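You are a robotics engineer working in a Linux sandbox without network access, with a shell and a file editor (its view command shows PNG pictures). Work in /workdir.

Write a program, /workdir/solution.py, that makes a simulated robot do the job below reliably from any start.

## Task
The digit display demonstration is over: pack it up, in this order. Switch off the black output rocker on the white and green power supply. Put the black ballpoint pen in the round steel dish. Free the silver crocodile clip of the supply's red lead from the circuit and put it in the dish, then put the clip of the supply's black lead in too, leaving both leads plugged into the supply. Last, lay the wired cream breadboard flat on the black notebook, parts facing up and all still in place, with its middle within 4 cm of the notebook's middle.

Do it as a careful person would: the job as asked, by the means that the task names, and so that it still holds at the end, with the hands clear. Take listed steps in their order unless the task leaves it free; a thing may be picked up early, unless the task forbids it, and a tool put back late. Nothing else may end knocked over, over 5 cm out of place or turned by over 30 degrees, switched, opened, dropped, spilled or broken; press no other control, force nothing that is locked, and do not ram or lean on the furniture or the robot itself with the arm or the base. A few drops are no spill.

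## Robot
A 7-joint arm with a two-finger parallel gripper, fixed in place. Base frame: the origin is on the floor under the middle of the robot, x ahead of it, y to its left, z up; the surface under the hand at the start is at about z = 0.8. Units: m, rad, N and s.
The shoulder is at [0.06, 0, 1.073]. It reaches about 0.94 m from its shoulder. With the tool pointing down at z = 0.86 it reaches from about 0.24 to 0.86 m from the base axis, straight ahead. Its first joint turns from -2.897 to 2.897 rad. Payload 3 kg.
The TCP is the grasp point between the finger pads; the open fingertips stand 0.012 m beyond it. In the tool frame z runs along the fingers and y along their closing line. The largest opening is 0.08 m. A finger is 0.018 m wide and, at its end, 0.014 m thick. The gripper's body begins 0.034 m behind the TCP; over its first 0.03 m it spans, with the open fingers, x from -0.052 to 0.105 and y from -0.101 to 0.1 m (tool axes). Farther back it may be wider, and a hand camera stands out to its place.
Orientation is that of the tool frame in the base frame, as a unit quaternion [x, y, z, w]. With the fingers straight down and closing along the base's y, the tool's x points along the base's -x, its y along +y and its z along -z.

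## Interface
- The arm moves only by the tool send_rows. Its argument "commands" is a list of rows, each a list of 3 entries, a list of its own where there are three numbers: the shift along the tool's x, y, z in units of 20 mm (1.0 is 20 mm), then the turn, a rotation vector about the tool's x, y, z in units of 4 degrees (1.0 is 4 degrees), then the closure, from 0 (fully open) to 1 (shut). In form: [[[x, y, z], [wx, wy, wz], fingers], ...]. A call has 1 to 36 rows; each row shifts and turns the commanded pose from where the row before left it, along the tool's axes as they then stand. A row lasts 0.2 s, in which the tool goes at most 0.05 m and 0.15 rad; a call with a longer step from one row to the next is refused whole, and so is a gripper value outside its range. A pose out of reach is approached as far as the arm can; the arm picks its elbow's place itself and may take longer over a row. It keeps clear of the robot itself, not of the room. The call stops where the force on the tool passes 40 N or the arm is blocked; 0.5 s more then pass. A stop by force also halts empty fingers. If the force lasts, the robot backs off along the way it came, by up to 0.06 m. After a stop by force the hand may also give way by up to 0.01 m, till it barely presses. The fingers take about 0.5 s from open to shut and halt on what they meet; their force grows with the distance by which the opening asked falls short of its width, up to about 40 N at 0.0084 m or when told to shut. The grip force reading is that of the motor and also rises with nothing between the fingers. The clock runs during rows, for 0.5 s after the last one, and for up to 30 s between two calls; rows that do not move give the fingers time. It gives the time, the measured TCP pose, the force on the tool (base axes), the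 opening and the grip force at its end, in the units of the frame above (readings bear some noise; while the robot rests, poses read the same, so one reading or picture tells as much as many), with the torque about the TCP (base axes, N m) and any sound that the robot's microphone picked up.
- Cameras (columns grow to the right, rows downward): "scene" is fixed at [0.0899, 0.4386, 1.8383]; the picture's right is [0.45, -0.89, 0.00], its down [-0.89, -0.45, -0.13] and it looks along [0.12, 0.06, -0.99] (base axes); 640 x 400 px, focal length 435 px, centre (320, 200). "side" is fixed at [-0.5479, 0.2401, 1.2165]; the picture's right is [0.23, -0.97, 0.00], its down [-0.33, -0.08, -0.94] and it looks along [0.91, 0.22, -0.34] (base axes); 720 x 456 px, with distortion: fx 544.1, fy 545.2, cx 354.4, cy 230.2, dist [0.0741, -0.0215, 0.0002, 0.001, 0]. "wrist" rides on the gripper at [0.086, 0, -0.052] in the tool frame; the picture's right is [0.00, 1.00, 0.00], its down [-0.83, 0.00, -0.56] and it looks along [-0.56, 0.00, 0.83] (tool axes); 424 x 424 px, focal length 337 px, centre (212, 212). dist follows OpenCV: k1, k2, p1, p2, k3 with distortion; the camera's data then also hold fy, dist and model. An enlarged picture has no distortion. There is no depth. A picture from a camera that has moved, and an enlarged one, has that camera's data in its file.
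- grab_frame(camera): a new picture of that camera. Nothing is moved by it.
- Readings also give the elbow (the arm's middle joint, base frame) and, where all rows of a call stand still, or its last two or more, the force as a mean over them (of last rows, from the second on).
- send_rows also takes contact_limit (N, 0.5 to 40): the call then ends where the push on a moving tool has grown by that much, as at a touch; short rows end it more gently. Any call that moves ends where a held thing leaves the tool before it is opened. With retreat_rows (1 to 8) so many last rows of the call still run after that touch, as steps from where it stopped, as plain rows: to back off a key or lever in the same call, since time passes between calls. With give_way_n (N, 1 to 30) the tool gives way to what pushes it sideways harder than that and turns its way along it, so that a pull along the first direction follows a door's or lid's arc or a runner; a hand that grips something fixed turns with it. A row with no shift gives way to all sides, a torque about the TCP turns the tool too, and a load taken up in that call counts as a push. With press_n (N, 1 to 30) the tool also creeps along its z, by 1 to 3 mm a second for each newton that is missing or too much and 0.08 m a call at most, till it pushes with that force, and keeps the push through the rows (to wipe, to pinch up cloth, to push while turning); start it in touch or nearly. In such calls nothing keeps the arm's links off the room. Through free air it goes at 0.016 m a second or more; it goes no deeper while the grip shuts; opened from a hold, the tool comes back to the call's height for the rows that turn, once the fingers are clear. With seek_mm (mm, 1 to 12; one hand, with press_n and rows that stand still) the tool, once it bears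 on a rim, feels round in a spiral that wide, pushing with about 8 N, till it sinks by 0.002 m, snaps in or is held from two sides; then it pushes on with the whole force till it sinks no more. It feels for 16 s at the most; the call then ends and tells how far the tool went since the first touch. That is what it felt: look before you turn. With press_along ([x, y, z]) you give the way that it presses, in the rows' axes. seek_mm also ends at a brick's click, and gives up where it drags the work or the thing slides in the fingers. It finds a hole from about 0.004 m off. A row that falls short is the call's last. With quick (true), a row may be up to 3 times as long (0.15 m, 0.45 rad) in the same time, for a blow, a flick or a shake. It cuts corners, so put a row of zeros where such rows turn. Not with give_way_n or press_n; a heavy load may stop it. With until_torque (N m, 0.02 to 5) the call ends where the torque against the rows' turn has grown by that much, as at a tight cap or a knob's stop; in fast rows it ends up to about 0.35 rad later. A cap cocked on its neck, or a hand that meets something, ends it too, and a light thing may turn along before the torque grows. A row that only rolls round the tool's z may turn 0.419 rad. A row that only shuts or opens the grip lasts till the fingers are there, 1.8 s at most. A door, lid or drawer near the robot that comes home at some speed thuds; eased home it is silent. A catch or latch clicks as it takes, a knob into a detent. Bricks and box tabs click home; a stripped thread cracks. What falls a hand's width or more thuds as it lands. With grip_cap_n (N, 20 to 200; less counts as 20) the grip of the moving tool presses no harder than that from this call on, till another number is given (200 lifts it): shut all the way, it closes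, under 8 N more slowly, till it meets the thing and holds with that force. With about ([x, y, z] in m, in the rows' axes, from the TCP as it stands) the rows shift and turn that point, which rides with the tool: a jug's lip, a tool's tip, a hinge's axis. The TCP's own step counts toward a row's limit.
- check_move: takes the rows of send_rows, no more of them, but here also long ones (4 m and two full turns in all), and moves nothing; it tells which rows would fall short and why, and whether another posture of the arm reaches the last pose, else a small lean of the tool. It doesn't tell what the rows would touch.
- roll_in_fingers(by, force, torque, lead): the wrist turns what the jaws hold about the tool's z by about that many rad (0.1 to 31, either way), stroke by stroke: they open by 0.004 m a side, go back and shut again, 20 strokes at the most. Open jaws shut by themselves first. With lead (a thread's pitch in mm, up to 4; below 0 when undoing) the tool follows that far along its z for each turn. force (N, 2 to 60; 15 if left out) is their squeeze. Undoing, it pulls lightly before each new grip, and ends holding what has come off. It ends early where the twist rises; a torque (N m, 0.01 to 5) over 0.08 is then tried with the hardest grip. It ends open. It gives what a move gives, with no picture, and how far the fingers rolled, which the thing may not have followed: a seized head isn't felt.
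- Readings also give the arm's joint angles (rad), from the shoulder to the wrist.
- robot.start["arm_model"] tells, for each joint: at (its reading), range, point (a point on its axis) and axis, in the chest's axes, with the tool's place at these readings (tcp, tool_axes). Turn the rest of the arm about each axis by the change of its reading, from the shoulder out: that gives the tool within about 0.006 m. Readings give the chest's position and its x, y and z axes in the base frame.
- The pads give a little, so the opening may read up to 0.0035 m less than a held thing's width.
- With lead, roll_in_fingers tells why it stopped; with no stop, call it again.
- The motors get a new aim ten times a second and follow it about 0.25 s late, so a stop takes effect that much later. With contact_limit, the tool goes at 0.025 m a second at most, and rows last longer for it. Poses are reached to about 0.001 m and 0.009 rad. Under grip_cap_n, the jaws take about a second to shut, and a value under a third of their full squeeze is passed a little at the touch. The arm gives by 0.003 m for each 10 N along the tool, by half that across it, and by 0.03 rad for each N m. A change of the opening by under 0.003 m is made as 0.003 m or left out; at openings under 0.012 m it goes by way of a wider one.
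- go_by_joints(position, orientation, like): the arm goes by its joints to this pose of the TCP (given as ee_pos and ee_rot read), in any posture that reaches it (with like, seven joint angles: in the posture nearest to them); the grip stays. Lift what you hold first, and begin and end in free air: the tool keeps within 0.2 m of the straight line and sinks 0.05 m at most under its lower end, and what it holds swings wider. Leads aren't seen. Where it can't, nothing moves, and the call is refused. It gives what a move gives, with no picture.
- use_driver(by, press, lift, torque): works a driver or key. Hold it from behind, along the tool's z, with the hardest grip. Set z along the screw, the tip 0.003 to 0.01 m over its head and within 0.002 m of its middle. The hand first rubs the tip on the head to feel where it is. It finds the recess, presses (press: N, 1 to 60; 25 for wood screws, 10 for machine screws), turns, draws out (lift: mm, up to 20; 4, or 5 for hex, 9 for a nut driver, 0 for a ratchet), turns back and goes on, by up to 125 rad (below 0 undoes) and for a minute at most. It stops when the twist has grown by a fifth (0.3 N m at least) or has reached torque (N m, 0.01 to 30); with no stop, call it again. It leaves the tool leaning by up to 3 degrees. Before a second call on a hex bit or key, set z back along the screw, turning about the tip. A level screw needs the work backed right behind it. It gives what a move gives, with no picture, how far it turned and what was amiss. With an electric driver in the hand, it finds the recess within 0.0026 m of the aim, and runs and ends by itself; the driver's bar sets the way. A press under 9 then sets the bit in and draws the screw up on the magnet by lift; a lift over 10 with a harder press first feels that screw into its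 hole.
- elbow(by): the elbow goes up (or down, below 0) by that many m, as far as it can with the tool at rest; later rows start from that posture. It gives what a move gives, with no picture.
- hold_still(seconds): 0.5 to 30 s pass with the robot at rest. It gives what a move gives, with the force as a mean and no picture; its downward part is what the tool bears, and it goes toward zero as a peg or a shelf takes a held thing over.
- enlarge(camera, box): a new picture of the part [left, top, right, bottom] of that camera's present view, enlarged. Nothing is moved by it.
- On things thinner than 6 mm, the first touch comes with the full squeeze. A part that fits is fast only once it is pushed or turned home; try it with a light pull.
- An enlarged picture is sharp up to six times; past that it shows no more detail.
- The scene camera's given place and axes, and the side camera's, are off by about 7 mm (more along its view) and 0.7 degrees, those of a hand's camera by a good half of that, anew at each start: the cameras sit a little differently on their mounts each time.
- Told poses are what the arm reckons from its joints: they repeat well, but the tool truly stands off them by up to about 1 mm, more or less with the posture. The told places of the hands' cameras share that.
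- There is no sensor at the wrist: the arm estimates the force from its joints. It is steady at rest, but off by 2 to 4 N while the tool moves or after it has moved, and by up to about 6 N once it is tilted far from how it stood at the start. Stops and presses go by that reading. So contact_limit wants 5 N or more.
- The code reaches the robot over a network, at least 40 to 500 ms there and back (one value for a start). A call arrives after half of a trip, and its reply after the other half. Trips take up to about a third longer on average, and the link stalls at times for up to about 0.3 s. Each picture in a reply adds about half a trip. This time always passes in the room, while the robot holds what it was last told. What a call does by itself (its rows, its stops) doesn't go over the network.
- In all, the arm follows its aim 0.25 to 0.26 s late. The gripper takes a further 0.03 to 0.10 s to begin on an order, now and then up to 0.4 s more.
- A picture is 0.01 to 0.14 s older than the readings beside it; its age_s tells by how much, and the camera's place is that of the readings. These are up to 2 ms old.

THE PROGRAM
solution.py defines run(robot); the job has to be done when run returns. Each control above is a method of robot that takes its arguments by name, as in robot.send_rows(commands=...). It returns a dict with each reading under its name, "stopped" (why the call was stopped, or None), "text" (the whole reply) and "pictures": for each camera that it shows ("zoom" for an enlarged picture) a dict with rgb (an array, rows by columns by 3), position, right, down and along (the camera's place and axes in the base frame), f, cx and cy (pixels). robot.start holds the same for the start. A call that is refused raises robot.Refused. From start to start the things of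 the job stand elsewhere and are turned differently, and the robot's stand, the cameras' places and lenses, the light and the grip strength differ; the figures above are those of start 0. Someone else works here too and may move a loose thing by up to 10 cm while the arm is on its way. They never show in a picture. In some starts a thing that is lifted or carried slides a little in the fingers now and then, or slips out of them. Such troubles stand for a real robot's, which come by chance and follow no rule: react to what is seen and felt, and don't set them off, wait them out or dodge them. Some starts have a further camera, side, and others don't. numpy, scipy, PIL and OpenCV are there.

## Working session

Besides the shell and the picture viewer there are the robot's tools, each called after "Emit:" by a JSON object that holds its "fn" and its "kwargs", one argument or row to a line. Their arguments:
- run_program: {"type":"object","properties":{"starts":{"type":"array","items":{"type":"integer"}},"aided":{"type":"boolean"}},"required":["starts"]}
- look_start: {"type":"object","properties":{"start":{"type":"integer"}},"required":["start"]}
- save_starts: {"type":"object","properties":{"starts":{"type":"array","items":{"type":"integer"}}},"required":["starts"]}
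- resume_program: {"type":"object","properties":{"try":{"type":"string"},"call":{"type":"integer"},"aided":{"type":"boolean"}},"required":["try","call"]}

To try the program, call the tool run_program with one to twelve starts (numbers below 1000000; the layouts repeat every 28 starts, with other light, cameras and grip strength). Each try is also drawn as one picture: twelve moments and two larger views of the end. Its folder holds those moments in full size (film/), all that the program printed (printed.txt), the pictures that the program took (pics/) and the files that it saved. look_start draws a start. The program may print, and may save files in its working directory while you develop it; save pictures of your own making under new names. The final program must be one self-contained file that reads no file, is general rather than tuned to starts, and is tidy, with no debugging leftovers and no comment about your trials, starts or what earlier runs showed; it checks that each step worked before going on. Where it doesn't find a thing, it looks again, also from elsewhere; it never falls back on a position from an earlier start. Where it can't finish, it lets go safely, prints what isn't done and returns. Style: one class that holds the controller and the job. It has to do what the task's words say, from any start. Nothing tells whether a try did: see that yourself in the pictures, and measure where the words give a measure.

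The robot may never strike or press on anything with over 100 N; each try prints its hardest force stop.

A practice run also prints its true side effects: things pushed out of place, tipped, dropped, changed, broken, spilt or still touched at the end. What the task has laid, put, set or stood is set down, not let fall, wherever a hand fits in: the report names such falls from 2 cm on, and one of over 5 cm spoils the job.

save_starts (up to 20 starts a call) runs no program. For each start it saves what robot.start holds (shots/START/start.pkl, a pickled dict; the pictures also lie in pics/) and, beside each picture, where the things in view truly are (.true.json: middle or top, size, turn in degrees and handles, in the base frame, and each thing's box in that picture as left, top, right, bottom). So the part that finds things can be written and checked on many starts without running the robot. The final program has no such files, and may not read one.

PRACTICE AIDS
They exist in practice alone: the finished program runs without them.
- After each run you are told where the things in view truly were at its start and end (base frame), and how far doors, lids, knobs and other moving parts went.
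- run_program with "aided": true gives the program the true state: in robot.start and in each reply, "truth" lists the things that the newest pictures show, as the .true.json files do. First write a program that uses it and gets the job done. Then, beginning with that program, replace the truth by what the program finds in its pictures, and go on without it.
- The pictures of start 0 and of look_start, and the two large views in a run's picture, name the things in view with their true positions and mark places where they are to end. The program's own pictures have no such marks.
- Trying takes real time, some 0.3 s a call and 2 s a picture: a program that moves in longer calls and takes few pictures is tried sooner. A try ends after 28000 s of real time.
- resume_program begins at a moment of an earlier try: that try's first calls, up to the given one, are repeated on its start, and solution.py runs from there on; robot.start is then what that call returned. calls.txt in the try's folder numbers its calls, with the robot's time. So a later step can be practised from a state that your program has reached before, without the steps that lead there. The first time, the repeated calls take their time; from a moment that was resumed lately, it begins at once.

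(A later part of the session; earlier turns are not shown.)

```bash
cd /workdir && ls && wc -l dev/p1_head.py dev/p2_job.py dev/p3_debug.py && cat dev/p1_head.py
```

```text
dev
pics
runs
shots
solution.py
start0
t1.py
t2.py
t3.py
  486 dev/p1_head.py
  568 dev/p2_job.py
   48 dev/p3_debug.py
 1102 total
"""Packs up the digit display demonstration.

Things are found by laying outline models over colour maps of the pictures:
roughly with the scene camera, then closely with the hand camera. A pose is
(x, y, z, heading, rise), where rise lifts the front end of a long thing.
"""
import contextlib
import itertools

import cv2
import numpy as np
from scipy.optimize import least_squares
from scipy.spatial.transform import Rotation

DEG = np.pi / 180
UP = np.array([0.0, 0.0, 1.0])

BENCH = 0.8
SHOULDER = np.array([0.06, 0.0, 1.073])
MAST = (-0.15, 0.17)                  # on the robot's stand; the forearm cannot pass it
ARM_SPAN = 0.711                      # shoulder to wrist, elbow still bent
WRIST_RANGE = (-108 * DEG, 198 * DEG)  # hand heading against the arm's bearing
LEANING_TIP = (-0.004, 0.0, 0.012)    # where shut, leaning fingers touch, in tool axes
MOUNT_TOLERANCE = np.array([0.004, 0.004, 0.008, 0.007, 0.007, 0.007])

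DISH_RIM, DISH_HEIGHT, DISH_FLOOR = 0.074, 0.042, BENCH + 0.014
BOARD_WIDTH, BOARD_HEIGHT = 0.0545, 0.0085
BOARD_GRIP = (0.065, -BOARD_WIDTH / 2, 0.005)  # across the bare end of its nearer half
NOTEBOOK_HEIGHT = 0.013
PANEL_HEIGHT = 0.066
LEAD_PULL = 6                         # N; a harder pull drags the supply
LEAD_LENGTH = 0.495                   # socket to clip, at which the shorter lead is still slack
CARRY = BENCH + 0.07                  # a held thing passes over the dish
CRUISE = BENCH + 0.082                # over the things, and under the lamp
LOWEST = BENCH + 0.0135               # the fingertips just miss the bench


# ---------------------------------------------------------------- geometry

def unit(heading):
    return np.array([np.cos(heading), np.sin(heading), 0.0])


def at(point, z):
    return np.array([point[0], point[1], z])


def wrap(angle):
    return (angle + np.pi) % (2 * np.pi) - np.pi


def apart(a, b):
    return float(np.hypot(a[0] - b[0], a[1] - b[1]))


def direction(a, b):
    return float(np.arctan2(b[1] - a[1], b[0] - a[0]))


def bearing(point):
    return direction(SHOULDER, point)


def turn(vector):
    return Rotation.from_rotvec(vector).as_matrix()


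def frames(poses):
    """The axes (as columns) of things at these poses."""
    poses = np.asarray(poses, float)
    angles = np.stack([poses[..., 3], -poses[..., 4]], -1)
    return Rotation.from_euler("ZY", angles).as_matrix()


def on(pose, local):
    """Points given in a thing's own axes, in the base frame."""
    return np.asarray(pose[:3]) + np.asarray(local, float) @ frames(pose).T


def within(pose, points):
    """Points of the base frame, in a thing's own axes."""
    return (np.asarray(points) - pose[:3]) @ frames(pose)


def facing_away(board):
    """The board looks the same turned half round: its pose with y away from the robot."""
    return board + np.array([0, 0, 0, np.pi, 0]) * (within(board, SHOULDER)[1] > 0)


def require(condition, trouble):
    if not condition:
        raise RuntimeError(trouble)


def hand_axes(heading, pitch=0.0):
    """Fingers down, camera looking along heading; pitch lifts the camera."""
    axes = np.column_stack([-unit(heading), unit(heading + np.pi / 2), -UP])
    return axes @ turn([0.0, pitch, 0.0])


def heading_of(axes):
    return float(np.arctan2(-axes[0, 1], axes[1, 1]))


def wrist_angle(point, heading):
    """The heading against the arm's bearing, as the wrist has to take it."""
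    middle = np.mean(WRIST_RANGE)
    return middle + wrap(heading - bearing(point) - middle)


def wrist_allows(point, heading):
    return WRIST_RANGE[0] <= wrist_angle(point, heading) <= WRIST_RANGE[1]


def nearest_heading(point, heading):
    return bearing(point) + np.clip(wrist_angle(point, heading), *WRIST_RANGE)


def stretch(point, axes):
    """How far the wrist stands from the shoulder at this pose of the tool."""
    to_wrist = point - 0.2072 * axes[:, 2] - SHOULDER
    along = to_wrist @ axes[:, 2]
    return np.hypot(along, np.linalg.norm(to_wrist - along * axes[:, 2]) - 0.088)


def leaned(point, axes):
    """The axes, leaned outward just as far as reaching the point needs."""
    for lean in np.arange(0.0, 0.8, 0.01):
        tried = turn(lean * unit(bearing(point) - np.pi / 2)) @ axes
        if stretch(point, tried) < ARM_SPAN:
            break
    return tried


# ------------------------------------------------------------------ shapes

def patch(x0, x1, y0, y1, nx, ny, z=0.0):
    """A grid of points. Shapes are drawn in mm and kept in m."""
    xs, ys = np.linspace(x0, x1, nx), np.linspace(y0, y1, ny)
    return np.array([(x, y, z) for x in xs for y in ys]) / 1000


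def border(corners, offsets, step, closed=True):
    """Points along an anticlockwise outline, shifted outward by each offset."""
    corners = np.array(corners, float)
    ends = np.roll(corners, -1, 0) if closed else corners[1:]
    points = []
    for a, b in zip(corners, ends):
        length = np.linalg.norm(b - a)
        outward = np.array([b[1] - a[1], a[0] - b[0]]) / length
        count = max(1, round(length / step))
        points += [(*(a + (b - a) * (k + 0.5) / count + offset * outward), 0.0)
                   for k in range(count) for offset in offsets]
    return np.array(points) / 1000


def box(x0, x1, y0, y1):
    return [(x0, y0), (x1, y0), (x1, y1), (x0, y1)]


def circles(radii, count):
    angles = np.arange(count) * 2 * np.pi / count
    return np.array([radius * unit(a) for radius in radii for a in angles]) / 1000


def clip_shape(boot, side, up):
    """A crocodile clip, nose along x, its lever toward (0, side, up)."""
    if side:
        head = [(11, 1), (12, 4), (11, 7.5), (15, 1.5), (15, 7), (19, 2), (19, 4.5), (19, 6.5),
                (23, 2.5), (23, 6.3), (27, 3), (27, 5.8), (31, 4.5), (34, 4.5), (6, 0), (5, 8.3)]
        outline = [(8, -2.5), (36, 3), (36, 6), (10, 9.5), (1, 10)]
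        head = np.c_[head, np.zeros(len(head))] / 1000 * (1, side, 1)
        around = border(outline, (1.5, 3.5), 5, False) * (1, side, 1)
    else:
        head = patch(5, 34, -2, 2, 8, 2, 4.5 * up)
        outline = [(1, -6.5), (36, -4), (36, 4), (1, 6.5)]
        around = border(outline, (1.5, 3.5), 5, False) + 0.0045 * up * UP
    around = np.vstack([around, patch(-19, -3, -4.3, 4.3, 5, 2), patch(-19, -3, -7, 7, 5, 2)])
    return dict(z=0.0045, step=0.003, turns=60, span=2 * np.pi, side=side,
                key=("metal", 0.016, 0.004 * side),
                parts=[("metal", 1, head),
                       ("metal", 1, patch(-20, -4, -0.8, 0.8, 6, 2)),
                       ("metal", -1.5, around),
                       (boot, 1, patch(-34, -22, -1.3, 1.3, 5, 2)),
                       (boot, -0.5, patch(-34, -22, -6, 6, 4, 2))])


def stowed_clip_shape(boot):
    """A clip on the dish's steel, from which it stands out by its fine detail alone."""
    middle = patch(-19, 28, -1, 1, 10, 2)
    return dict(z=0.0045, step=0.003, turns=60, span=2 * np.pi, key=(boot, -0.028, 0.0),
                parts=[("detail", 1.5, patch(4, 28, -3, 3, 7, 3)),
                       ("detail", 0.5, patch(-20, 0, -1, 1, 6, 2)),
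                       ("metal", 0.2, patch(-19, -3, -0.8, 0.8, 6, 2)),
                       ("black", -0.7, middle),
                       ("red", -0.7, middle),
                       (boot, 1.5, patch(-34, -22, -1.3, 1.3, 5, 2)),
                       (boot, -0.5, patch(-34, -22, -6, 6, 4, 2))])


BOARD_OUTLINE = [(-48.5, -54.5), (116.5, -54.5), (116.5, 0), (48.5, 0),
                 (48.5, 54.5), (-116.5, 54.5), (-116.5, 0), (-48.5, 0)]
PEN_OUTLINE = [(-73, -3), (-62, -5.5), (44, -5.5), (64, -1),
               (64, 1), (44, 5.5), (-62, 5.5), (-73, 3)]
COVER = box(-105, 105, -77, 77)
PANEL, DISPLAY, ROCKER = box(-92, 92, -68, 70), box(-76, 76, 24, 53), box(60, 80, -60, -32)
LEVERS = ((-1, 0), (1, 0), (0, 1), (0, -1))

# Each part is (colour, weight, points); a negative weight wants the colour absent.
# The search starts from the places that show the key's colour.
SHAPES = {
    "board": [dict(z=BOARD_HEIGHT, step=0.01, turns=24, span=np.pi, key=("cream", 0.08, -0.027),
                   parts=[("cream", 1, border(BOARD_OUTLINE, (-1, -3, -8, -20), 14)),
                          ("cream", -1, border(BOARD_OUTLINE, (1, 3, 8, 16), 14))])],
    "supply": [dict(z=PANEL_HEIGHT, step=0.006, turns=48, span=2 * np.pi, key=("red", -0.068, -0.046),
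                    parts=[("bright", 1, border(PANEL, (-2, -6), 14)),
                           ("bright", -1, border(PANEL[1:] + PANEL[:1], (2, 6), 14, False)),
                           ("bright", -0.7, border(DISPLAY, (-1, -3), 12)),
                           ("bright", 0.7, border(DISPLAY, (1, 3), 12)),
                           ("bright", -0.4, border(ROCKER, (-1, -3, -6), 6)),
                           ("bright", 0.4, border(ROCKER, (1, 3, 6), 6)),
                           ("red", 0.3, patch(-72, -64, -53, -39, 2, 4, 5))])],
    "dish": [dict(z=DISH_HEIGHT, step=0.006, turns=1, span=0.0, key=("plain", 0.0, 0.0),
                  parts=[("plain", 1, circles((73, 71, 67), 48)),
                         ("plain", 0.5, circles((55, 35), 16)),
                         ("plain", -1, circles((75, 77, 81), 48))])],
    "notebook": [dict(z=NOTEBOOK_HEIGHT, step=0.014, turns=18, span=np.pi, key=("plain", 0.0, 0.0),
                      parts=[("plain", 1, border(COVER, (-2, -6, -14), 20)),
                             ("plain", 1, patch(-80, 80, -50, 50, 5, 4)),
                             ("bright", -1, border(COVER, (-8,), 20)),
                             ("plain", -1, border(COVER, (2, 6, 14), 20))])],
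    "pen": [dict(z=0.008, step=0.004, turns=90, span=2 * np.pi, key=("black", -0.03, 0.0),
                 parts=[("black", 1, patch(-60, -18, -3.8, 3.8, 10, 3)),
                        ("metal", 0.1, patch(3, 28, -2, 2, 9, 3)),
                        ("black", 1, patch(-8, 42, -4, 4, 10, 2)),
                        ("black", 0.5, np.vstack([patch(-72, -64, -1.5, 1.5, 4, 2),
                                                  patch(48, 62, 0, 0, 8, 1)])),
                        ("black", -2, border(PEN_OUTLINE, (1.7, 5), 7)),
                        ("black", -0.5, np.vstack([patch(-83, -75, -1.5, 1.5, 4, 2),
                                                   patch(66, 76, 0, 0, 8, 1)]))])],
    "red clip": [clip_shape("red", *lever) for lever in LEVERS],
    "black clip": [clip_shape("black", *lever) for lever in LEVERS],
}

# The least score that counts as a sighting, and the TCP's height for looking.
LEAST_SCORE = {"board": 0.73, "supply": 0.7, "dish": 0.7, "notebook": 0.83,
               "pen": 0.76, "red clip": 0.8, "black clip": 0.8}
LOOK_HEIGHT = {"board": 1.0, "supply": 1.06, "dish": 0.96, "notebook": 1.05,
               "pen": 0.96, "red clip": 0.96, "black clip": 0.96}
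# The shapes of things inside the dish, and how far from its middle they may lie.
IN_DISH = {"pen": (SHAPES["pen"], 0.026),
           "red clip": ([stowed_clip_shape("red")], 0.055),
           "black clip": ([stowed_clip_shape("black")], 0.055)}

# Corners of the room that each thing takes up, in its own axes.
BODIES = {"supply": np.vstack([patch(-98, 98, -75, 75, 2, 2, z) for z in (0, -66)]),
          "dish": np.vstack([circles((76,), 24), circles((66,), 24) - DISH_HEIGHT * UP]),
          "board": border(BOARD_OUTLINE, (2,), 6),
          "pen": patch(-76, 68, -12, 12, 2, 2),
          "red clip": patch(-35, 38, -11, 11, 2, 2)}

# The underside of the hand's body and camera, in tool axes.
HAND = np.vstack([patch(-26, 26, -101, 101, 5, 17, -34), patch(-30, 30, -101, 101, 5, 17, -64),
                  patch(-52, -30, -40, 40, 3, 7, -34), patch(-52, -30, -40, 40, 3, 7, -64),
                  patch(40, 106, -25, 25, 7, 5, -37)])
FINGERS = np.vstack([patch(-8, 8, -25, 25, 2, 5, 10), patch(-9, 9, -38, 38, 2, 5, -22)])

# Where a clip may be taken, along it from its middle, and what speaks against each place:
# leads catch on a nose that stands out of the fingers.
CLIP_SPOTS = {0.013: 0.0, 0.003: 0.15, 0.021: 0.2, -0.011: 0.5, -0.018: 0.6, -0.026: 0.7}
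CLIP_LEVER = 0.003


# ---------------------------------------------------------------- pictures

def as_view(picture, error=np.zeros(6)):
    """A picture with its camera shifted and turned by the mount's error."""
    axes = np.column_stack([picture["right"], picture["down"], picture["along"]])
    return dict(rgb=np.ascontiguousarray(picture["rgb"], np.uint8), picture=picture,
                f=float(picture["f"]), centre=np.array([picture["cx"], picture["cy"]]) - 0.5,
                place=picture["position"] + axes @ error[:3], axes=axes @ turn(error[3:]))


def project(view, points):
    seen = (np.asarray(points) - view["place"]) @ view["axes"]
    return view["centre"] + view["f"] * seen[..., :2] / np.maximum(seen[..., 2:], 1e-3)


def backproject(view, pixels, z):
    flat = (np.asarray(pixels, float) - view["centre"]) / view["f"]
    rays = np.concatenate([flat, np.ones_like(flat[..., :1])], -1) @ view["axes"].T
    return view["place"] + rays * (z - view["place"][2]) / np.minimum(rays[..., 2:], -1e-3)


def sample(view, image, points, outside=0.5):
    """An image's values at a table of points (rows by columns by 3)."""
    pixels = np.clip(project(view, points), -9, 9000).astype(np.float32)
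    return cv2.remap(image, pixels, None, cv2.INTER_LINEAR,
                     borderMode=cv2.BORDER_CONSTANT, borderValue=outside)


def plan_grid(pose, half_x, half_y, step):
    xs, ys = np.meshgrid(np.arange(-half_x, half_x, step), np.arange(half_y, -half_y, -step))
    return on(pose, np.stack([xs, ys, np.zeros_like(xs)], -1))


def log_colours(rgb, blur):
    return np.log(cv2.GaussianBlur(rgb.astype(np.float32), (0, 0), blur) + 6)


def bench_colour(rgb):
    """The (log) colour of the bench: the bluest large part of a picture."""
    colours = log_colours(rgb, 2).reshape(-1, 3)
    blue = colours[:, 2] - colours[:, 0]
    return np.median(colours[abs(blue - np.percentile(blue, 88)) < 0.08], 0)


def add_maps(view, bench, hidden, doubt=1.0):
    """Gives the view a map from 0 to 1 for each colour; 0.5 where it is hidden.

    doubt is how much a hidden point of a shape weighs against one in sight.
    """
    def above(values, level, softness):
        return np.clip(0.5 + (values - level) / (2 * softness), 0, 1)

    sharp, soft = log_colours(view["rgb"], 0.6), log_colours(view["rgb"], 1.2) - bench
    window = int(0.02 * view["f"] / max(view["place"][2] - BENCH, 0.1)) * 2 + 1
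    ground = np.log(cv2.medianBlur(view["rgb"], min(max(window, 15), 151)) + np.float32(6))
    red = above(sharp[..., 0] - sharp[..., 1] - bench[0] + bench[1], 0.62, 0.15)
    warm = above(soft[..., 0] - soft[..., 2], 0.15, 0.07)
    fine = abs(soft[..., 1] + bench[1] - log_colours(view["rgb"], 2.5)[..., 1])
    maps = dict(
        red=red,
        detail=above(cv2.GaussianBlur(fine, (0, 0), 2.5), 0.04, 0.012),
        plain=np.maximum(warm, above(soft[..., 1], 0.6, 0.15)),
        cream=above(soft[..., 0], 0.42, 0.2) * warm,
        bright=above(sharp[..., 1] - bench[1], 0.45, 0.2) * (1 - red),
        metal=above(sharp[..., 0] - ground[..., 0], 0.3, 0.2) * (1 - red),
        black=above(np.minimum(ground[..., 2], bench[2] + 0.3) - sharp[..., 2], 0.45, 0.2) * (1 - red))
    view["maps"] = {colour: np.where(hidden, 0.5, values).astype(np.float32)
                    for colour, values in maps.items()}
    view["doubt"] = doubt
    return view


def match(shape, poses, views):
    """How well the shape agrees with the views at each pose, from 0 to 1."""
    axes = frames(poses).transpose(0, 2, 1)
    total = np.zeros(len(poses))
    for colour, weight, points in shape["parts"]:
        placed = poses[:, None, :3] + points @ axes
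        for view in views:
            votes = sample(view, view["maps"][colour], placed) - 0.5
            share = 0.5 + votes.sum(1) / np.where(votes == 0, view["doubt"], 1).sum(1)
            total += abs(weight) * np.log(0.02 + 0.98 * (share if weight > 0 else 1 - share))
    return np.exp(total / len(views) / sum(abs(part[1]) for part in shape["parts"]))


def refine(shape, pose, views, in_space=False):
    """Climbs to the best pose nearby; in_space frees the height and the rise."""
    swing = shape["span"] / shape["turns"]
    sizes = [shape["step"], shape["step"], shape["step"] * in_space, swing, swing * in_space]
    moves = np.array(list(itertools.product(*[(0, -s, s) if s else (0,) for s in sizes])), float)
    for scale in (1, 0.5, 0.25, 0.12, 0.06, 0.03):
        for _ in range(8):
            steps = moves * scale
            steps[:, :3] = steps[:, :3] @ turn(pose[3] * UP).T
            scores = match(shape, pose + steps, views)
            pose = pose + steps[scores.argmax()]
            if scores.argmax() == 0:
                break
    return pose, float(scores.max())


def search(shapes, view, around, radius, floor=BENCH):
    """The places within radius where a thing may be: (score, pose, shape), best first."""
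    found = []
    for shape in shapes:
        colour, key_x, key_y = shape["key"]
        half = radius + np.hypot(key_x, key_y)
        grid = plan_grid([*around[:2], floor + shape["z"], 0, 0], half, half, shape["step"])
        keys = grid[sample(view, view["maps"][colour], grid) > 0.55]
        poses = []
        for heading in np.arange(shape["turns"]) * shape["span"] / shape["turns"]:
            middles = keys - key_x * unit(heading) - key_y * unit(heading + np.pi / 2)
            poses.append(np.c_[middles, np.full(len(keys), heading), np.zeros(len(keys))])
        poses = np.vstack(poses)
        poses = poses[np.linalg.norm(poses[:, :2] - around[:2], axis=1) < radius]
        if not len(poses):
            continue
        rough = dict(parts=[(c, w, p[::len(p) // 48 * 4 + 1]) for c, w, p in shape["parts"]])
        scores = np.concatenate([match(rough, poses[k:k + 8000], [view])
                                 for k in range(0, len(poses), 8000)])
        for _ in range(5):
            start = poses[scores.argmax()]
            pose, score = refine(shape, start, [view])
            found.append((score, pose, shape))
            near = np.linalg.norm(poses[:, :2] - start[:2], axis=1) < 5 * shape["step"]
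            scores[near & (abs(wrap(poses[:, 3] - start[3])) < 0.5)] = 0
    return sorted(found, key=lambda item: -item[0])


def hull_mask(view, bodies):
    """Where convex bodies, each given by its corners, hide the view."""
    mask = np.zeros(view["rgb"].shape[:2], np.uint8)
    for corners in bodies:
        ahead = corners[(corners - view["place"]) @ view["axes"][:, 2] > 0.015]
        if len(ahead):
            cv2.fillConvexPoly(mask, cv2.convexHull(project(view, ahead).round().astype(np.int32)), 1)
    return mask > 0


def finger_mask(view, point, axes, width):
    """Where the fingers hide the hand camera's view."""
    finger = np.array([(x, width / 2 + y, z) for x in (-0.011, 0.011) for y, z in
                       ((-0.001, 0.013), (0.016, 0.013), (0.029, -0.024), (-0.001, -0.034))])
    return hull_mask(view, [point + finger * (1, side, 1) @ axes.T for side in (-1, 1)])


def arm_mask(view, point, axes, elbow):
    """Where the arm hides a fixed camera's view."""
    mask = np.zeros(view["rgb"].shape[:2], np.uint8)
    palm, wrist = point - 0.06 * axes[:, 2], point - 0.22 * axes[:, 2]
    links = [(at(SHOULDER, BENCH), SHOULDER, 0.1), (SHOULDER, elbow, 0.08), (elbow, wrist, 0.075),
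             (wrist, palm, 0.05), (palm - 0.08 * axes[:, 1], palm + 0.08 * axes[:, 1], 0.035),
             (palm, palm + 0.09 * axes[:, 0], 0.025), (palm, point, 0.02)]
    for a, b, radius in links:
        for centre in np.linspace(a, b, 12):
            depth = max((centre - view["place"]) @ view["axes"][:, 2], 0.1)
            pixel = np.clip(project(view, centre), -20000, 20000)
            cv2.circle(mask, (int(pixel[0]), int(pixel[1])), int(view["f"] * radius / depth), 1, -1)
    return mask > 0


def mount_error(pictures, board):
    """The hand camera's shift and turn on its mount, from several pictures of the board.

    It is the error at which the marks on the board fall on the same places in all of them.
    """
    height, sift = board[2], cv2.SIFT_create(contrastThreshold=0.015)
    grid = plan_grid(board, 0.125, 0.06, 0.0005)

    def marks(view):
        plan = sample(view, cv2.cvtColor(view["rgb"], cv2.COLOR_RGB2GRAY), grid, 0)
        spots = {(*spot.pt, spot.size, spot.octave) for spot in sift.detect(plan)}
        spots = [cv2.KeyPoint(x, y, size, 0, 0, octave) for x, y, size, octave in sorted(spots)]
        spots, looks = sift.compute(plan, spots)
        cells = np.array([spot.pt for spot in spots]).reshape(-1, 2)
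        return grid[0, 0] + cells @ [grid[0, 1] - grid[0, 0], grid[1, 0] - grid[0, 0]], looks

    def gaps(error):
        views = [as_view(picture, error) for picture in pictures]
        return np.vstack([backproject(views[i], a, height) - backproject(views[j], b, height)
                          for i, j, a, b in pairs])[:, :2]

    error = np.zeros(6)
    for reach, spreads in ((0.025, (0.01, 0.004, 0.002, 0.001)), (0.004, (0.001, 0.0005, 0.0005))):
        views, pairs = [as_view(picture, error) for picture in pictures], []
        seen = [marks(view) for view in views]
        for i, j in itertools.combinations(range(len(views)), 2):
            if min(len(seen[i][0]), len(seen[j][0])) < 10:
                continue
            near = np.linalg.norm(seen[i][0][:, None] - seen[j][0], axis=2) < reach
            best = cv2.BFMatcher().knnMatch(seen[i][1], seen[j][1], 2, near.astype(np.uint8))
            best = [m[0] for m in best if len(m) == 2 and m[0].distance < 0.75 * m[1].distance]
            pairs.append((i, j, project(views[i], seen[i][0][[m.queryIdx for m in best]]),
                          project(views[j], seen[j][0][[m.trainIdx for m in best]])))
        if sum(len(pair[2]) for pair in pairs) < 20:
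            return None
        for spread in spreads:
            trust = 1 / (1 + (gaps(error) ** 2).sum(1, keepdims=True) / spread ** 2)
            error = least_squares(lambda e: np.r_[(gaps(e) * trust).ravel() / 0.002,
                                                  e / MOUNT_TOLERANCE], error).x
    return error if (np.linalg.norm(gaps(error), axis=1) < 0.0007).sum() > 20 else None


def shows_zero(view, supply):
    """Whether the voltmeter reads 0.00, that is, its first digit looks like its last."""
    def digit(x, margin):
        place = np.r_[on(supply, (x, 0.0385, 0.0)), supply[3:]]
        grid = plan_grid(place, 0.0055 + margin, 0.009 + margin, 0.0004)
        return sample(view, view["rgb"][..., 1].astype(np.float32), grid)

    likeness = cv2.matchTemplate(digit(-0.032, 0.012), digit(-0.060, 0.0), cv2.TM_CCOEFF_NORMED)
    print("digits", likeness.max())
    return likeness.max() > 0.85
```

```bash
cd /workdir && cat dev/p2_job.py | head -420
```

```text
# -------------------------------------------------------------- controller

class Packer:
    """Moves the arm, looks, and does the job step by step."""

    def __init__(self, robot):
        self.robot = robot
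        self.state = robot.start
        self.closure = 0.0
        self.mount = np.zeros(6)
        self.scene_shift = np.zeros(3)
        self.bench = {}
        self.site = None
        self.known = {}
        self.load = None
        self.handled = set()
        self.setbacks = 0

    # ---- moving

    @property
    def point(self):
        return np.array(self.state["ee_pos"])

    @property
    def axes(self):
        return Rotation.from_quat(self.state["ee_rot"]).as_matrix()

    def path(self, point, heading, pitch, step):
        """Poses along a straight line; the hand turns the way that the wrist can go."""
        start, was = self.point, heading_of(self.axes)
        tilt = Rotation.from_matrix(hand_axes(was).T @ self.axes).as_rotvec()
        new_tilt = np.array([0.0, pitch, 0.0])
        was = bearing(start) + wrist_angle(start, was)
        heading = bearing(point) + wrist_angle(point, heading)
        swing = abs(heading - was) + np.linalg.norm(new_tilt - tilt)
        count = int(max(np.linalg.norm(point - start) / step, swing / 0.13)) + 1
        for share in np.arange(1, count + 1) / count:
            place = start + share * (point - start)
            axes = hand_axes(was + share * (heading - was)) @ turn(tilt + share * (new_tilt - tilt))
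            yield place, leaned(place, axes)

    def follow(self, poses, touch=None, **options):
        """Goes through the poses. With touch (N), a contact ends the move and gives False."""
        point, axes, rows = self.point, self.axes, []
        for goal, goal_axes in poses:
            spin = Rotation.from_matrix(axes.T @ goal_axes).as_rotvec()
            count = int(max(np.linalg.norm(goal - point) / 0.045, np.linalg.norm(spin) / 0.14)) + 1
            for _ in range(count):
                rows.append([((goal - point) @ axes / count / 0.02).tolist(),
                             (spin / count / (4 * DEG)).tolist(), self.closure])
                axes = axes @ turn(spin / count)
            point = goal
        if touch:
            options["contact_limit"] = touch
        for first in range(0, len(rows), 36):
            self.state = self.robot.send_rows(commands=rows[first:first + 36], **options)
            if self.state["stopped"]:
                require(not self.load or self.holding(), f"the {self.load} slipped out")
                require(touch, "the hand met something on its way")
                return False
        return True

    def move(self, point, heading, pitch=0.0, step=0.04, touch=None):
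        return self.follow(self.path(point, heading, pitch, step), touch)

    def shift(self, point, step=0.02, touch=None, **options):
        """A straight move without turning."""
        places = np.linspace(self.point, point, int(np.linalg.norm(point - self.point) / step) + 2)
        return self.follow([(place, self.axes) for place in places[1:]], touch, **options)

    def in_front(self, point):
        """The nearest place before the apparatus, where the hand may go high."""
        if self.site is None:
            return point
        return point - max(within(self.site, point)[1] + 0.14, 0) * unit(self.site[3] + np.pi / 2)

    def travel(self, point, heading, pitch=0.0):
        """Takes the empty hand to a pose; it changes height in front of the apparatus only."""
        if point[2] > self.point[2] + 0.02 and apart(self.in_front(self.point), self.point) > 0.02:
            self.shift(self.in_front(self.point), 0.04)
        if point[2] < self.point[2] - 0.02 and apart(self.in_front(point), point) > 0.04:
            self.move(self.in_front(point), heading, pitch)
        self.move(point, heading, pitch)

    def straighten(self):
        """Undoes the twist that the shoulder gathers, which would bring the arm up against itself."""
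        joints = np.array(self.state["joint angles"])
        if abs(joints[2]) > 0.4:
            joints[[0, 2, 4]] = bearing(self.point), 0.0, 0.0
            with contextlib.suppress(self.robot.Refused):
                self.state = self.robot.go_by_joints(
                    position=self.state["ee_pos"], orientation=self.state["ee_rot"], like=joints.tolist())

    def fingers(self, width, **options):
        self.closure = float(np.clip(1 - width / 0.08, 0, 1))
        rows = [[[0, 0, 0], [0, 0, 0], self.closure]] * (3 if width else 6)
        self.state = self.robot.send_rows(commands=rows, **options)

    def holding(self):
        return self.closure == 1 and self.state["width"] > 0.0015

    def grasp(self, name, point, heading, pitch, widths, force):
        """Goes straight down round a thing and shuts on it."""
        self.move(at(point, self.point[2]), heading, pitch)
        self.move(point + 0.02 * UP, heading, pitch, 0.012)
        self.move(point, heading, pitch, 0.005, touch=8)
        require(np.linalg.norm(self.point - point) < 0.006, f"the way down to the {name} is blocked")
        self.fingers(0, grip_cap_n=force)
        require(widths[0] < self.state["width"] < widths[1], f"the {name} is not in the fingers")
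        self.load = name

    def release(self, gap=0.012):
        if self.load:
            self.known[self.load] = np.r_[self.point, 0.0, 0.0]
            self.handled.add(self.load)
            self.load = None
        self.fingers(self.state["width"] + gap)
        self.shift(at(self.point, max(CRUISE, self.point[2])), 0.012)

    def let_go(self):
        """Sets down whatever is held, and lifts the hand off the bench."""
        if self.holding():
            with contextlib.suppress(RuntimeError):
                self.shift(at(self.point, LOWEST + 0.001), 0.003, touch=6)
        self.release(0.02)

    # ---- looking

    def picture(self, camera):
        picture = self.robot.grab_frame(camera=camera)["pictures"][camera]
        if camera not in self.bench:
            self.bench[camera] = bench_colour(picture["rgb"])
        return picture

    def hand_view(self, doubt=1.0):
        view = as_view(self.picture("wrist"), self.mount)
        hidden = finger_mask(view, self.point, self.axes, self.state["width"])
        return add_maps(view, self.bench["wrist"], hidden, doubt)

    def scene_view(self, around=None, half=0.22):
        """The scene camera's picture, or its enlarged part round a point."""
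        view = as_view(self.picture("scene"))
        if around is not None:
            middle = project(view, around)
            half *= view["f"] / np.linalg.norm(around - view["place"])
            size = np.array(view["rgb"].shape[1::-1])
            corners = np.r_[np.clip(middle - half, 0, size - 40), np.clip(middle + half, 40, size)]
            reply = self.robot.enlarge(camera="scene", box=corners.astype(int).tolist())
            view = as_view(reply["pictures"]["zoom"])
        view["place"] = view["place"] + self.scene_shift
        hidden = arm_mask(view, self.point, self.axes, np.array(self.state["elbow"]))
        return add_maps(view, self.bench["scene"], hidden)

    def overlook(self, target, height, turned=0.0):
        """Looks down on a place on the bench with the hand camera."""
        point = self.in_front(at(target, height))
        point += max(0.28 - apart(point, SHOULDER), 0) * unit(bearing(point))
        heading = nearest_heading(point, self.site[3] + np.pi / 2 + turned)
        ahead = (at(target, height) - point) @ unit(heading)
        pitch = 28 * DEG - np.arctan2(ahead + 0.086, height + 0.052 - BENCH)
        if self.closure > 0:
            self.fingers(0.08)
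        self.travel(point, heading, min(pitch, 45 * DEG))
        self.straighten()
        return self.hand_view()

    def lookouts(self, near):
        """Places all over the front of the bench, the nearest first."""
        places = [on(self.site, (x, y, 0)) for x in (-0.36, -0.18, 0.0, 0.18)
                  for y in (-0.08, -0.3)]
        return sorted(places, key=lambda place: apart(place, near))

    def screened(self, name, view):
        """The view without the glints of other known things, which might pass for a clip."""
        if name.endswith("clip"):
            others = set(IN_DISH if name in self.handled else BODIES) & set(BODIES) & set(self.known)
            bodies = [on(self.known[other], BODIES[other]) for other in others - {name}]
            view["maps"]["metal"][hull_mask(view, bodies)] = 0
        return view

    def leeway(self):
        """How much lower a score may be after setbacks, as for a thing that is partly covered."""
        return min(0.01 * self.setbacks, 0.04)

    def scene_sightings(self, name, near):
        small = name in IN_DISH
        view = self.screened(name, self.scene_view(near if small else None))
        return [pose for score, pose, _ in search(SHAPES[name], view, near, 0.25 if small else 0.5)[:1]
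                if score > LEAST_SCORE[name] - 0.03]

    def likely_places(self, name, near):
        if name in self.known:
            near = self.known[name][:3]
            yield near
        yield from self.scene_sightings(name, near)
        for place in [near] + self.lookouts(near):
            yield place
            yield from self.scene_sightings(name, near)

    def sightings(self, name, view, near, radius):
        """The search at every height at which the thing can have come to lie."""
        lifts = (0.0,)
        if name in self.handled:
            lifts = (0.0, NOTEBOOK_HEIGHT) if name == "board" else (0.0, 0.014, 0.028, 0.04)
        found = [item for lift in lifts for item in search(SHAPES[name], view, near, radius, BENCH + lift)]
        if name.endswith("clip"):
            found = [item for item in found if apart(item[1], self.sockets()) < LEAD_LENGTH + 0.06]
        return sorted(found, key=lambda item: -item[0])

    def find(self, name, near):
        """Looks for a thing with the hand camera, from two sides, at ever less likely places."""
        least = LEAST_SCORE[name] - self.leeway()
        for place in self.likely_places(name, np.array(near[:3])):
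            for turned in (0.0, np.pi):
                target = place
                for _ in range(3):
                    view = self.screened(name, self.overlook(target, LOOK_HEIGHT[name], turned))
                    found = self.sightings(name, view, target, 0.2)
                    if not found or found[0][0] < least - 0.06:
                        break
                    score, pose, _ = found[0]
                    if apart(pose, target) > 0.04:
                        target = pose
                        continue
                    unmoved = name in self.known and apart(pose, self.known[name]) < 0.01
                    if score < least and not unmoved:
                        break
                    self.known[name] = pose
                    return pose
        raise RuntimeError(f"the {name} is not to be seen")

    def examine(self, name, pose):
        """The pose in space of a small thing, its shape, and the two close views that give them."""
        def drawback(middle):
            cameras = [at(pose, BENCH) - 0.04 * unit(middle + aside) for aside in (-0.8, 0.8)]
            cramped = max(0.015 - self.room(np.array(cameras)), 0)
            return abs(np.sin(middle - pose[3] - self.setbacks)) + 100 * cramped

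        middles = bearing(pose) + np.linspace(WRIST_RANGE[0] + 0.8, WRIST_RANGE[1] - 0.8, 25)
        middle = min(middles, key=drawback)
        views, sightings = [], []
        del self.known[name]
        for aside in (-0.8, 0.8):
            self.travel(at(pose, max(CRUISE, pose[2] + 0.06)), middle + aside)
            views.append(self.screened(name, self.hand_view(0.4)))
            sightings += self.sightings(name, views[-1], pose, 0.04)[:3]
        require(sightings, f"the {name} is gone")
        pose, score, shape = max(((*refine(shape, seen, views, in_space=True), shape)
                                  for _, seen, shape in sightings), key=lambda fit: fit[1])
        newest = match(shape, pose[None], views[-1:])[0]
        least = LEAST_SCORE[name] - 0.02 - self.leeway()
        require(min(score, newest + 0.04) > least, f"the {name} has moved")
        self.known[name] = pose
        return pose, shape, views

    def dish_stayed(self):
        """Looks for the dish from the laden hand, and tells whether it is where it was."""
        dish = self.known["dish"]
        for height in (CARRY, BENCH + 0.16):
            self.shift(at(self.point, height))
            found = search(SHAPES["dish"], self.hand_view(0.15), dish, 0.13)
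            if found and found[0][0] > LEAST_SCORE["dish"] + 0.03:
                stayed = apart(found[0][1], dish) < 0.008
                self.known["dish"] = dish if stayed else found[0][1]
                return stayed
        raise RuntimeError("the dish is gone")

    def in_dish(self, name):
        """Whether the thing is seen lying well inside the dish."""
        dish = self.find("dish", on(self.site, (-0.2, -0.3, 0.0)))
        if name not in self.handled or apart(self.known.get(name, dish), dish) > 0.15:
            return False
        shapes, radius = IN_DISH[name]
        for turned in (0.0, 1.2, -1.2):
            view = self.screened(name, self.overlook(dish, LOOK_HEIGHT["dish"], turned))
            view["maps"]["detail"] *= hull_mask(view, [at(dish, DISH_FLOOR) + circles((54,), 24)])
            for score, pose, _ in search(shapes, view, dish, 0.08, DISH_FLOOR + 0.004)[:1]:
                if score > 0.7 and apart(pose, dish) < radius:
                    self.known[name] = pose
                    return True
        return False

    # ---- the job

    def survey(self):
        """Finds the board, and calibrates both cameras on it."""
        facing = bearing(self.point)
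        for aside in (0.0, 0.5, -0.5):
            if aside:
                self.move(at(SHOULDER + 0.36 * unit(facing + aside), 1.08), facing + aside)
            found = search(SHAPES["board"], self.scene_view(), SHOULDER, 1.0)
            if found and found[0][0] > LEAST_SCORE["board"]:
                break
        else:
            raise RuntimeError("the board is not to be seen")
        rough = self.site = self.known["board"] = facing_away(found[0][1])
        pictures = []
        for local, height, aside in (((0.0, -0.1, 0), 0.96, 0.0), ((0.03, -0.03, 0), 0.92, 1.4),
                                     ((0.0, 0.0, 0), 0.895, 0.0), ((-0.02, -0.03, 0), 0.92, -1.4)):
            point = at(on(rough, local), height)
            self.travel(point, bearing(point) + aside)
            pictures.append(self.picture("wrist"))
        mount = mount_error(pictures, rough)
        require(mount is not None, "the hand camera could not be calibrated")
        self.mount = mount
        board = self.site = facing_away(self.find("board", rough))
        if apart(board, rough) < 0.04:
            self.scene_shift += at(board - rough, 0.0)
        return True

    def switch_off(self):
        """Presses the raised end of the output rocker, ever harder, till the supply shows 0 V."""
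        supply = self.find("supply", on(self.site, (-0.25, 0.0, 0.0)))
        rocker = (0.070, -0.052, 0.0)
        heading, pitch = supply[3] - np.pi / 2, 24 * DEG
        while pitch < 45 * DEG and stretch(on(supply, rocker), hand_axes(heading, pitch)) > ARM_SPAN:
            pitch += DEG
        lookout = on(supply, (0.015, -0.06, 0.1))
        self.move(self.in_front(lookout), heading, pitch)
        self.move(lookout, heading, pitch)
        view = self.hand_view(0.4)
        supply, score = refine(SHAPES["supply"][0], supply, [view])
        require(score > LEAST_SCORE["supply"], "the supply is gone")
        self.known["supply"] = supply
        press = on(supply, rocker) - hand_axes(heading, pitch) @ LEANING_TIP
        self.fingers(0)
        for force in (9, 14, 21, 32):
            if shows_zero(view, supply):
                break
            self.move(press + 0.04 * UP, heading, pitch)
            self.move(press + 0.016 * UP, heading, pitch, 0.008)
            self.move(press + (0.008 - force * 0.0003) * UP, heading, pitch, 0.001, touch=force)
            self.shift(press + 0.04 * UP)
            self.move(lookout, heading, pitch)
            view = self.hand_view()
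        self.shift(self.in_front(lookout), 0.04)
        return shows_zero(view, supply)

    def sockets(self):
        return on(self.known["supply"], (0.0, -0.056, 0.0))

    def lane(self):
        """The heading from the supply's sockets to the dish."""
        return direction(self.sockets(), self.known["dish"])

    def stow_pen(self):
        """Lays the pen across the dish, its tip down and toward the supply."""
        if self.in_dish("pen"):
            return True
        pen, _, _ = self.examine("pen", self.find("pen", self.site))
        flip = 0.0 if wrist_allows(pen, pen[3]) else np.pi
        slope, pitch = 17 * DEG, 11 * DEG
        point = at(pen, max(pen[2] + 0.005, LOWEST))
        lean = np.clip(pitch - np.cos(flip) * (pen[4] + slope), -13 * DEG, 25 * DEG)
        self.fingers(0.032)
        self.grasp("pen", point, pen[3] + flip, lean, (0.007, 0.017), 20)
        self.shift(at(point, CARRY), 0.012)
        for _ in range(4):
            heading = self.lane() + np.pi + flip
            goal = self.known["dish"][:3] + 0.002 * unit(self.lane())
            self.move(at(goal, CARRY), heading, pitch - np.cos(flip) * slope, 0.025)
            if self.dish_stayed():
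                break
        self.move(at(goal, BENCH + 0.045), heading, pitch, 0.006, touch=6)
        self.move(at(goal, BENCH + 0.034), heading, pitch, 0.002, touch=5)
        self.release()
        return False

    def room(self, points):
        """How far the nearest of these points is from the supply and the dish."""
        local = within(self.known["supply"], points)
        off_supply = np.c_[abs(local[:, :2]), local[:, 2]] - (0.095, 0.072, 0.03)
        local = within(self.known["dish"], points)
        off_dish = np.c_[np.linalg.norm(local[:, :2], axis=1) - DISH_RIM, local[:, 2] + 0.004]
        return min(off_supply.max(1).min(), off_dish.max(1).min())

    def clearance(self, point, axes):
        """How far the hand stays from the bench, the supply and the dish."""
        body, fingers = point + HAND @ axes.T, point + FINGERS @ axes.T
        return min(body[:, 2].min() - BENCH - 0.008, self.room(np.vstack([body, fingers])))

    def clip_grip(self, clip, side, spots, views):
        """The best way to take a clip: (spot, point, heading, pitch, flip).

        The hand keeps off the supply and the dish, and the fingers off the leads. They
        may come askew for that, since the clip turns square to them as they shut.
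        """
        dish, options = self.known["dish"], []
        leads = [np.maximum(view["maps"]["red"], view["maps"]["black"]) for view in views]
        for spot, skew, pitch, flip in itertools.product(
                spots, np.array([0, -15, 15, -30, 30, -42, 42]) * DEG,
                np.array([0, -8, 8, -16, 16, 28]) * DEG, (0.0, np.pi)):
            lever_side = side if spot > 0 else 0
            place = on(clip, (spot, 0.0035 * lever_side, 0))
            point = at(place, max(place[2] + 0.008, LOWEST) + 0.003 * abs(pitch))
            heading = clip[3] + 4 * DEG * lever_side + skew + flip
            if not wrist_allows(point, heading):
                continue
            swing = nearest_heading(dish, self.lane() + flip) - nearest_heading(point, heading)
            cost = CLIP_SPOTS[spot] + abs(skew) + 1.5 * abs(pitch) + 0.1 * abs(swing + 2)
            cost += 500 * max(0.008 - self.clearance(point, hand_axes(heading, pitch)), 0)
            cost += 0.5 * (not wrist_allows(dish, self.lane() + flip))
            jaws = on([*place, heading, 0], patch(-9, 9, -20, 20, 7, 15))
            jaws = jaws[abs(within(clip, jaws)[:, 1] - 0.003 * lever_side) > 0.008]
            on_top_of_leads = place[2] > BENCH + 0.007
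            for view, lead in zip(views, leads):
                cost += (0.5 if on_top_of_leads else 3) * np.mean(sample(view, lead, jaws[None]) > 0.6)
            options.append((cost, spot, point, heading, pitch, flip))
        return min(options, key=lambda option: option[0])[1:]

    def take_clip(self, name):
        """Lifts a clip; pinching its lever opens the jaws. Gives the spot and flip of the grip."""
        near = self.site if name == "red clip" else on(self.known["supply"], (0.1, -0.2, -PANEL_HEIGHT))
        clip, shape, views = self.examine(name, self.find(name, near))
        biting = name == "red clip" and apart(clip, self.known["board"]) < 0.15
        spot, point, heading, pitch, flip = self.clip_grip(
            clip, shape["side"], [CLIP_LEVER] if biting else CLIP_SPOTS, views)
```

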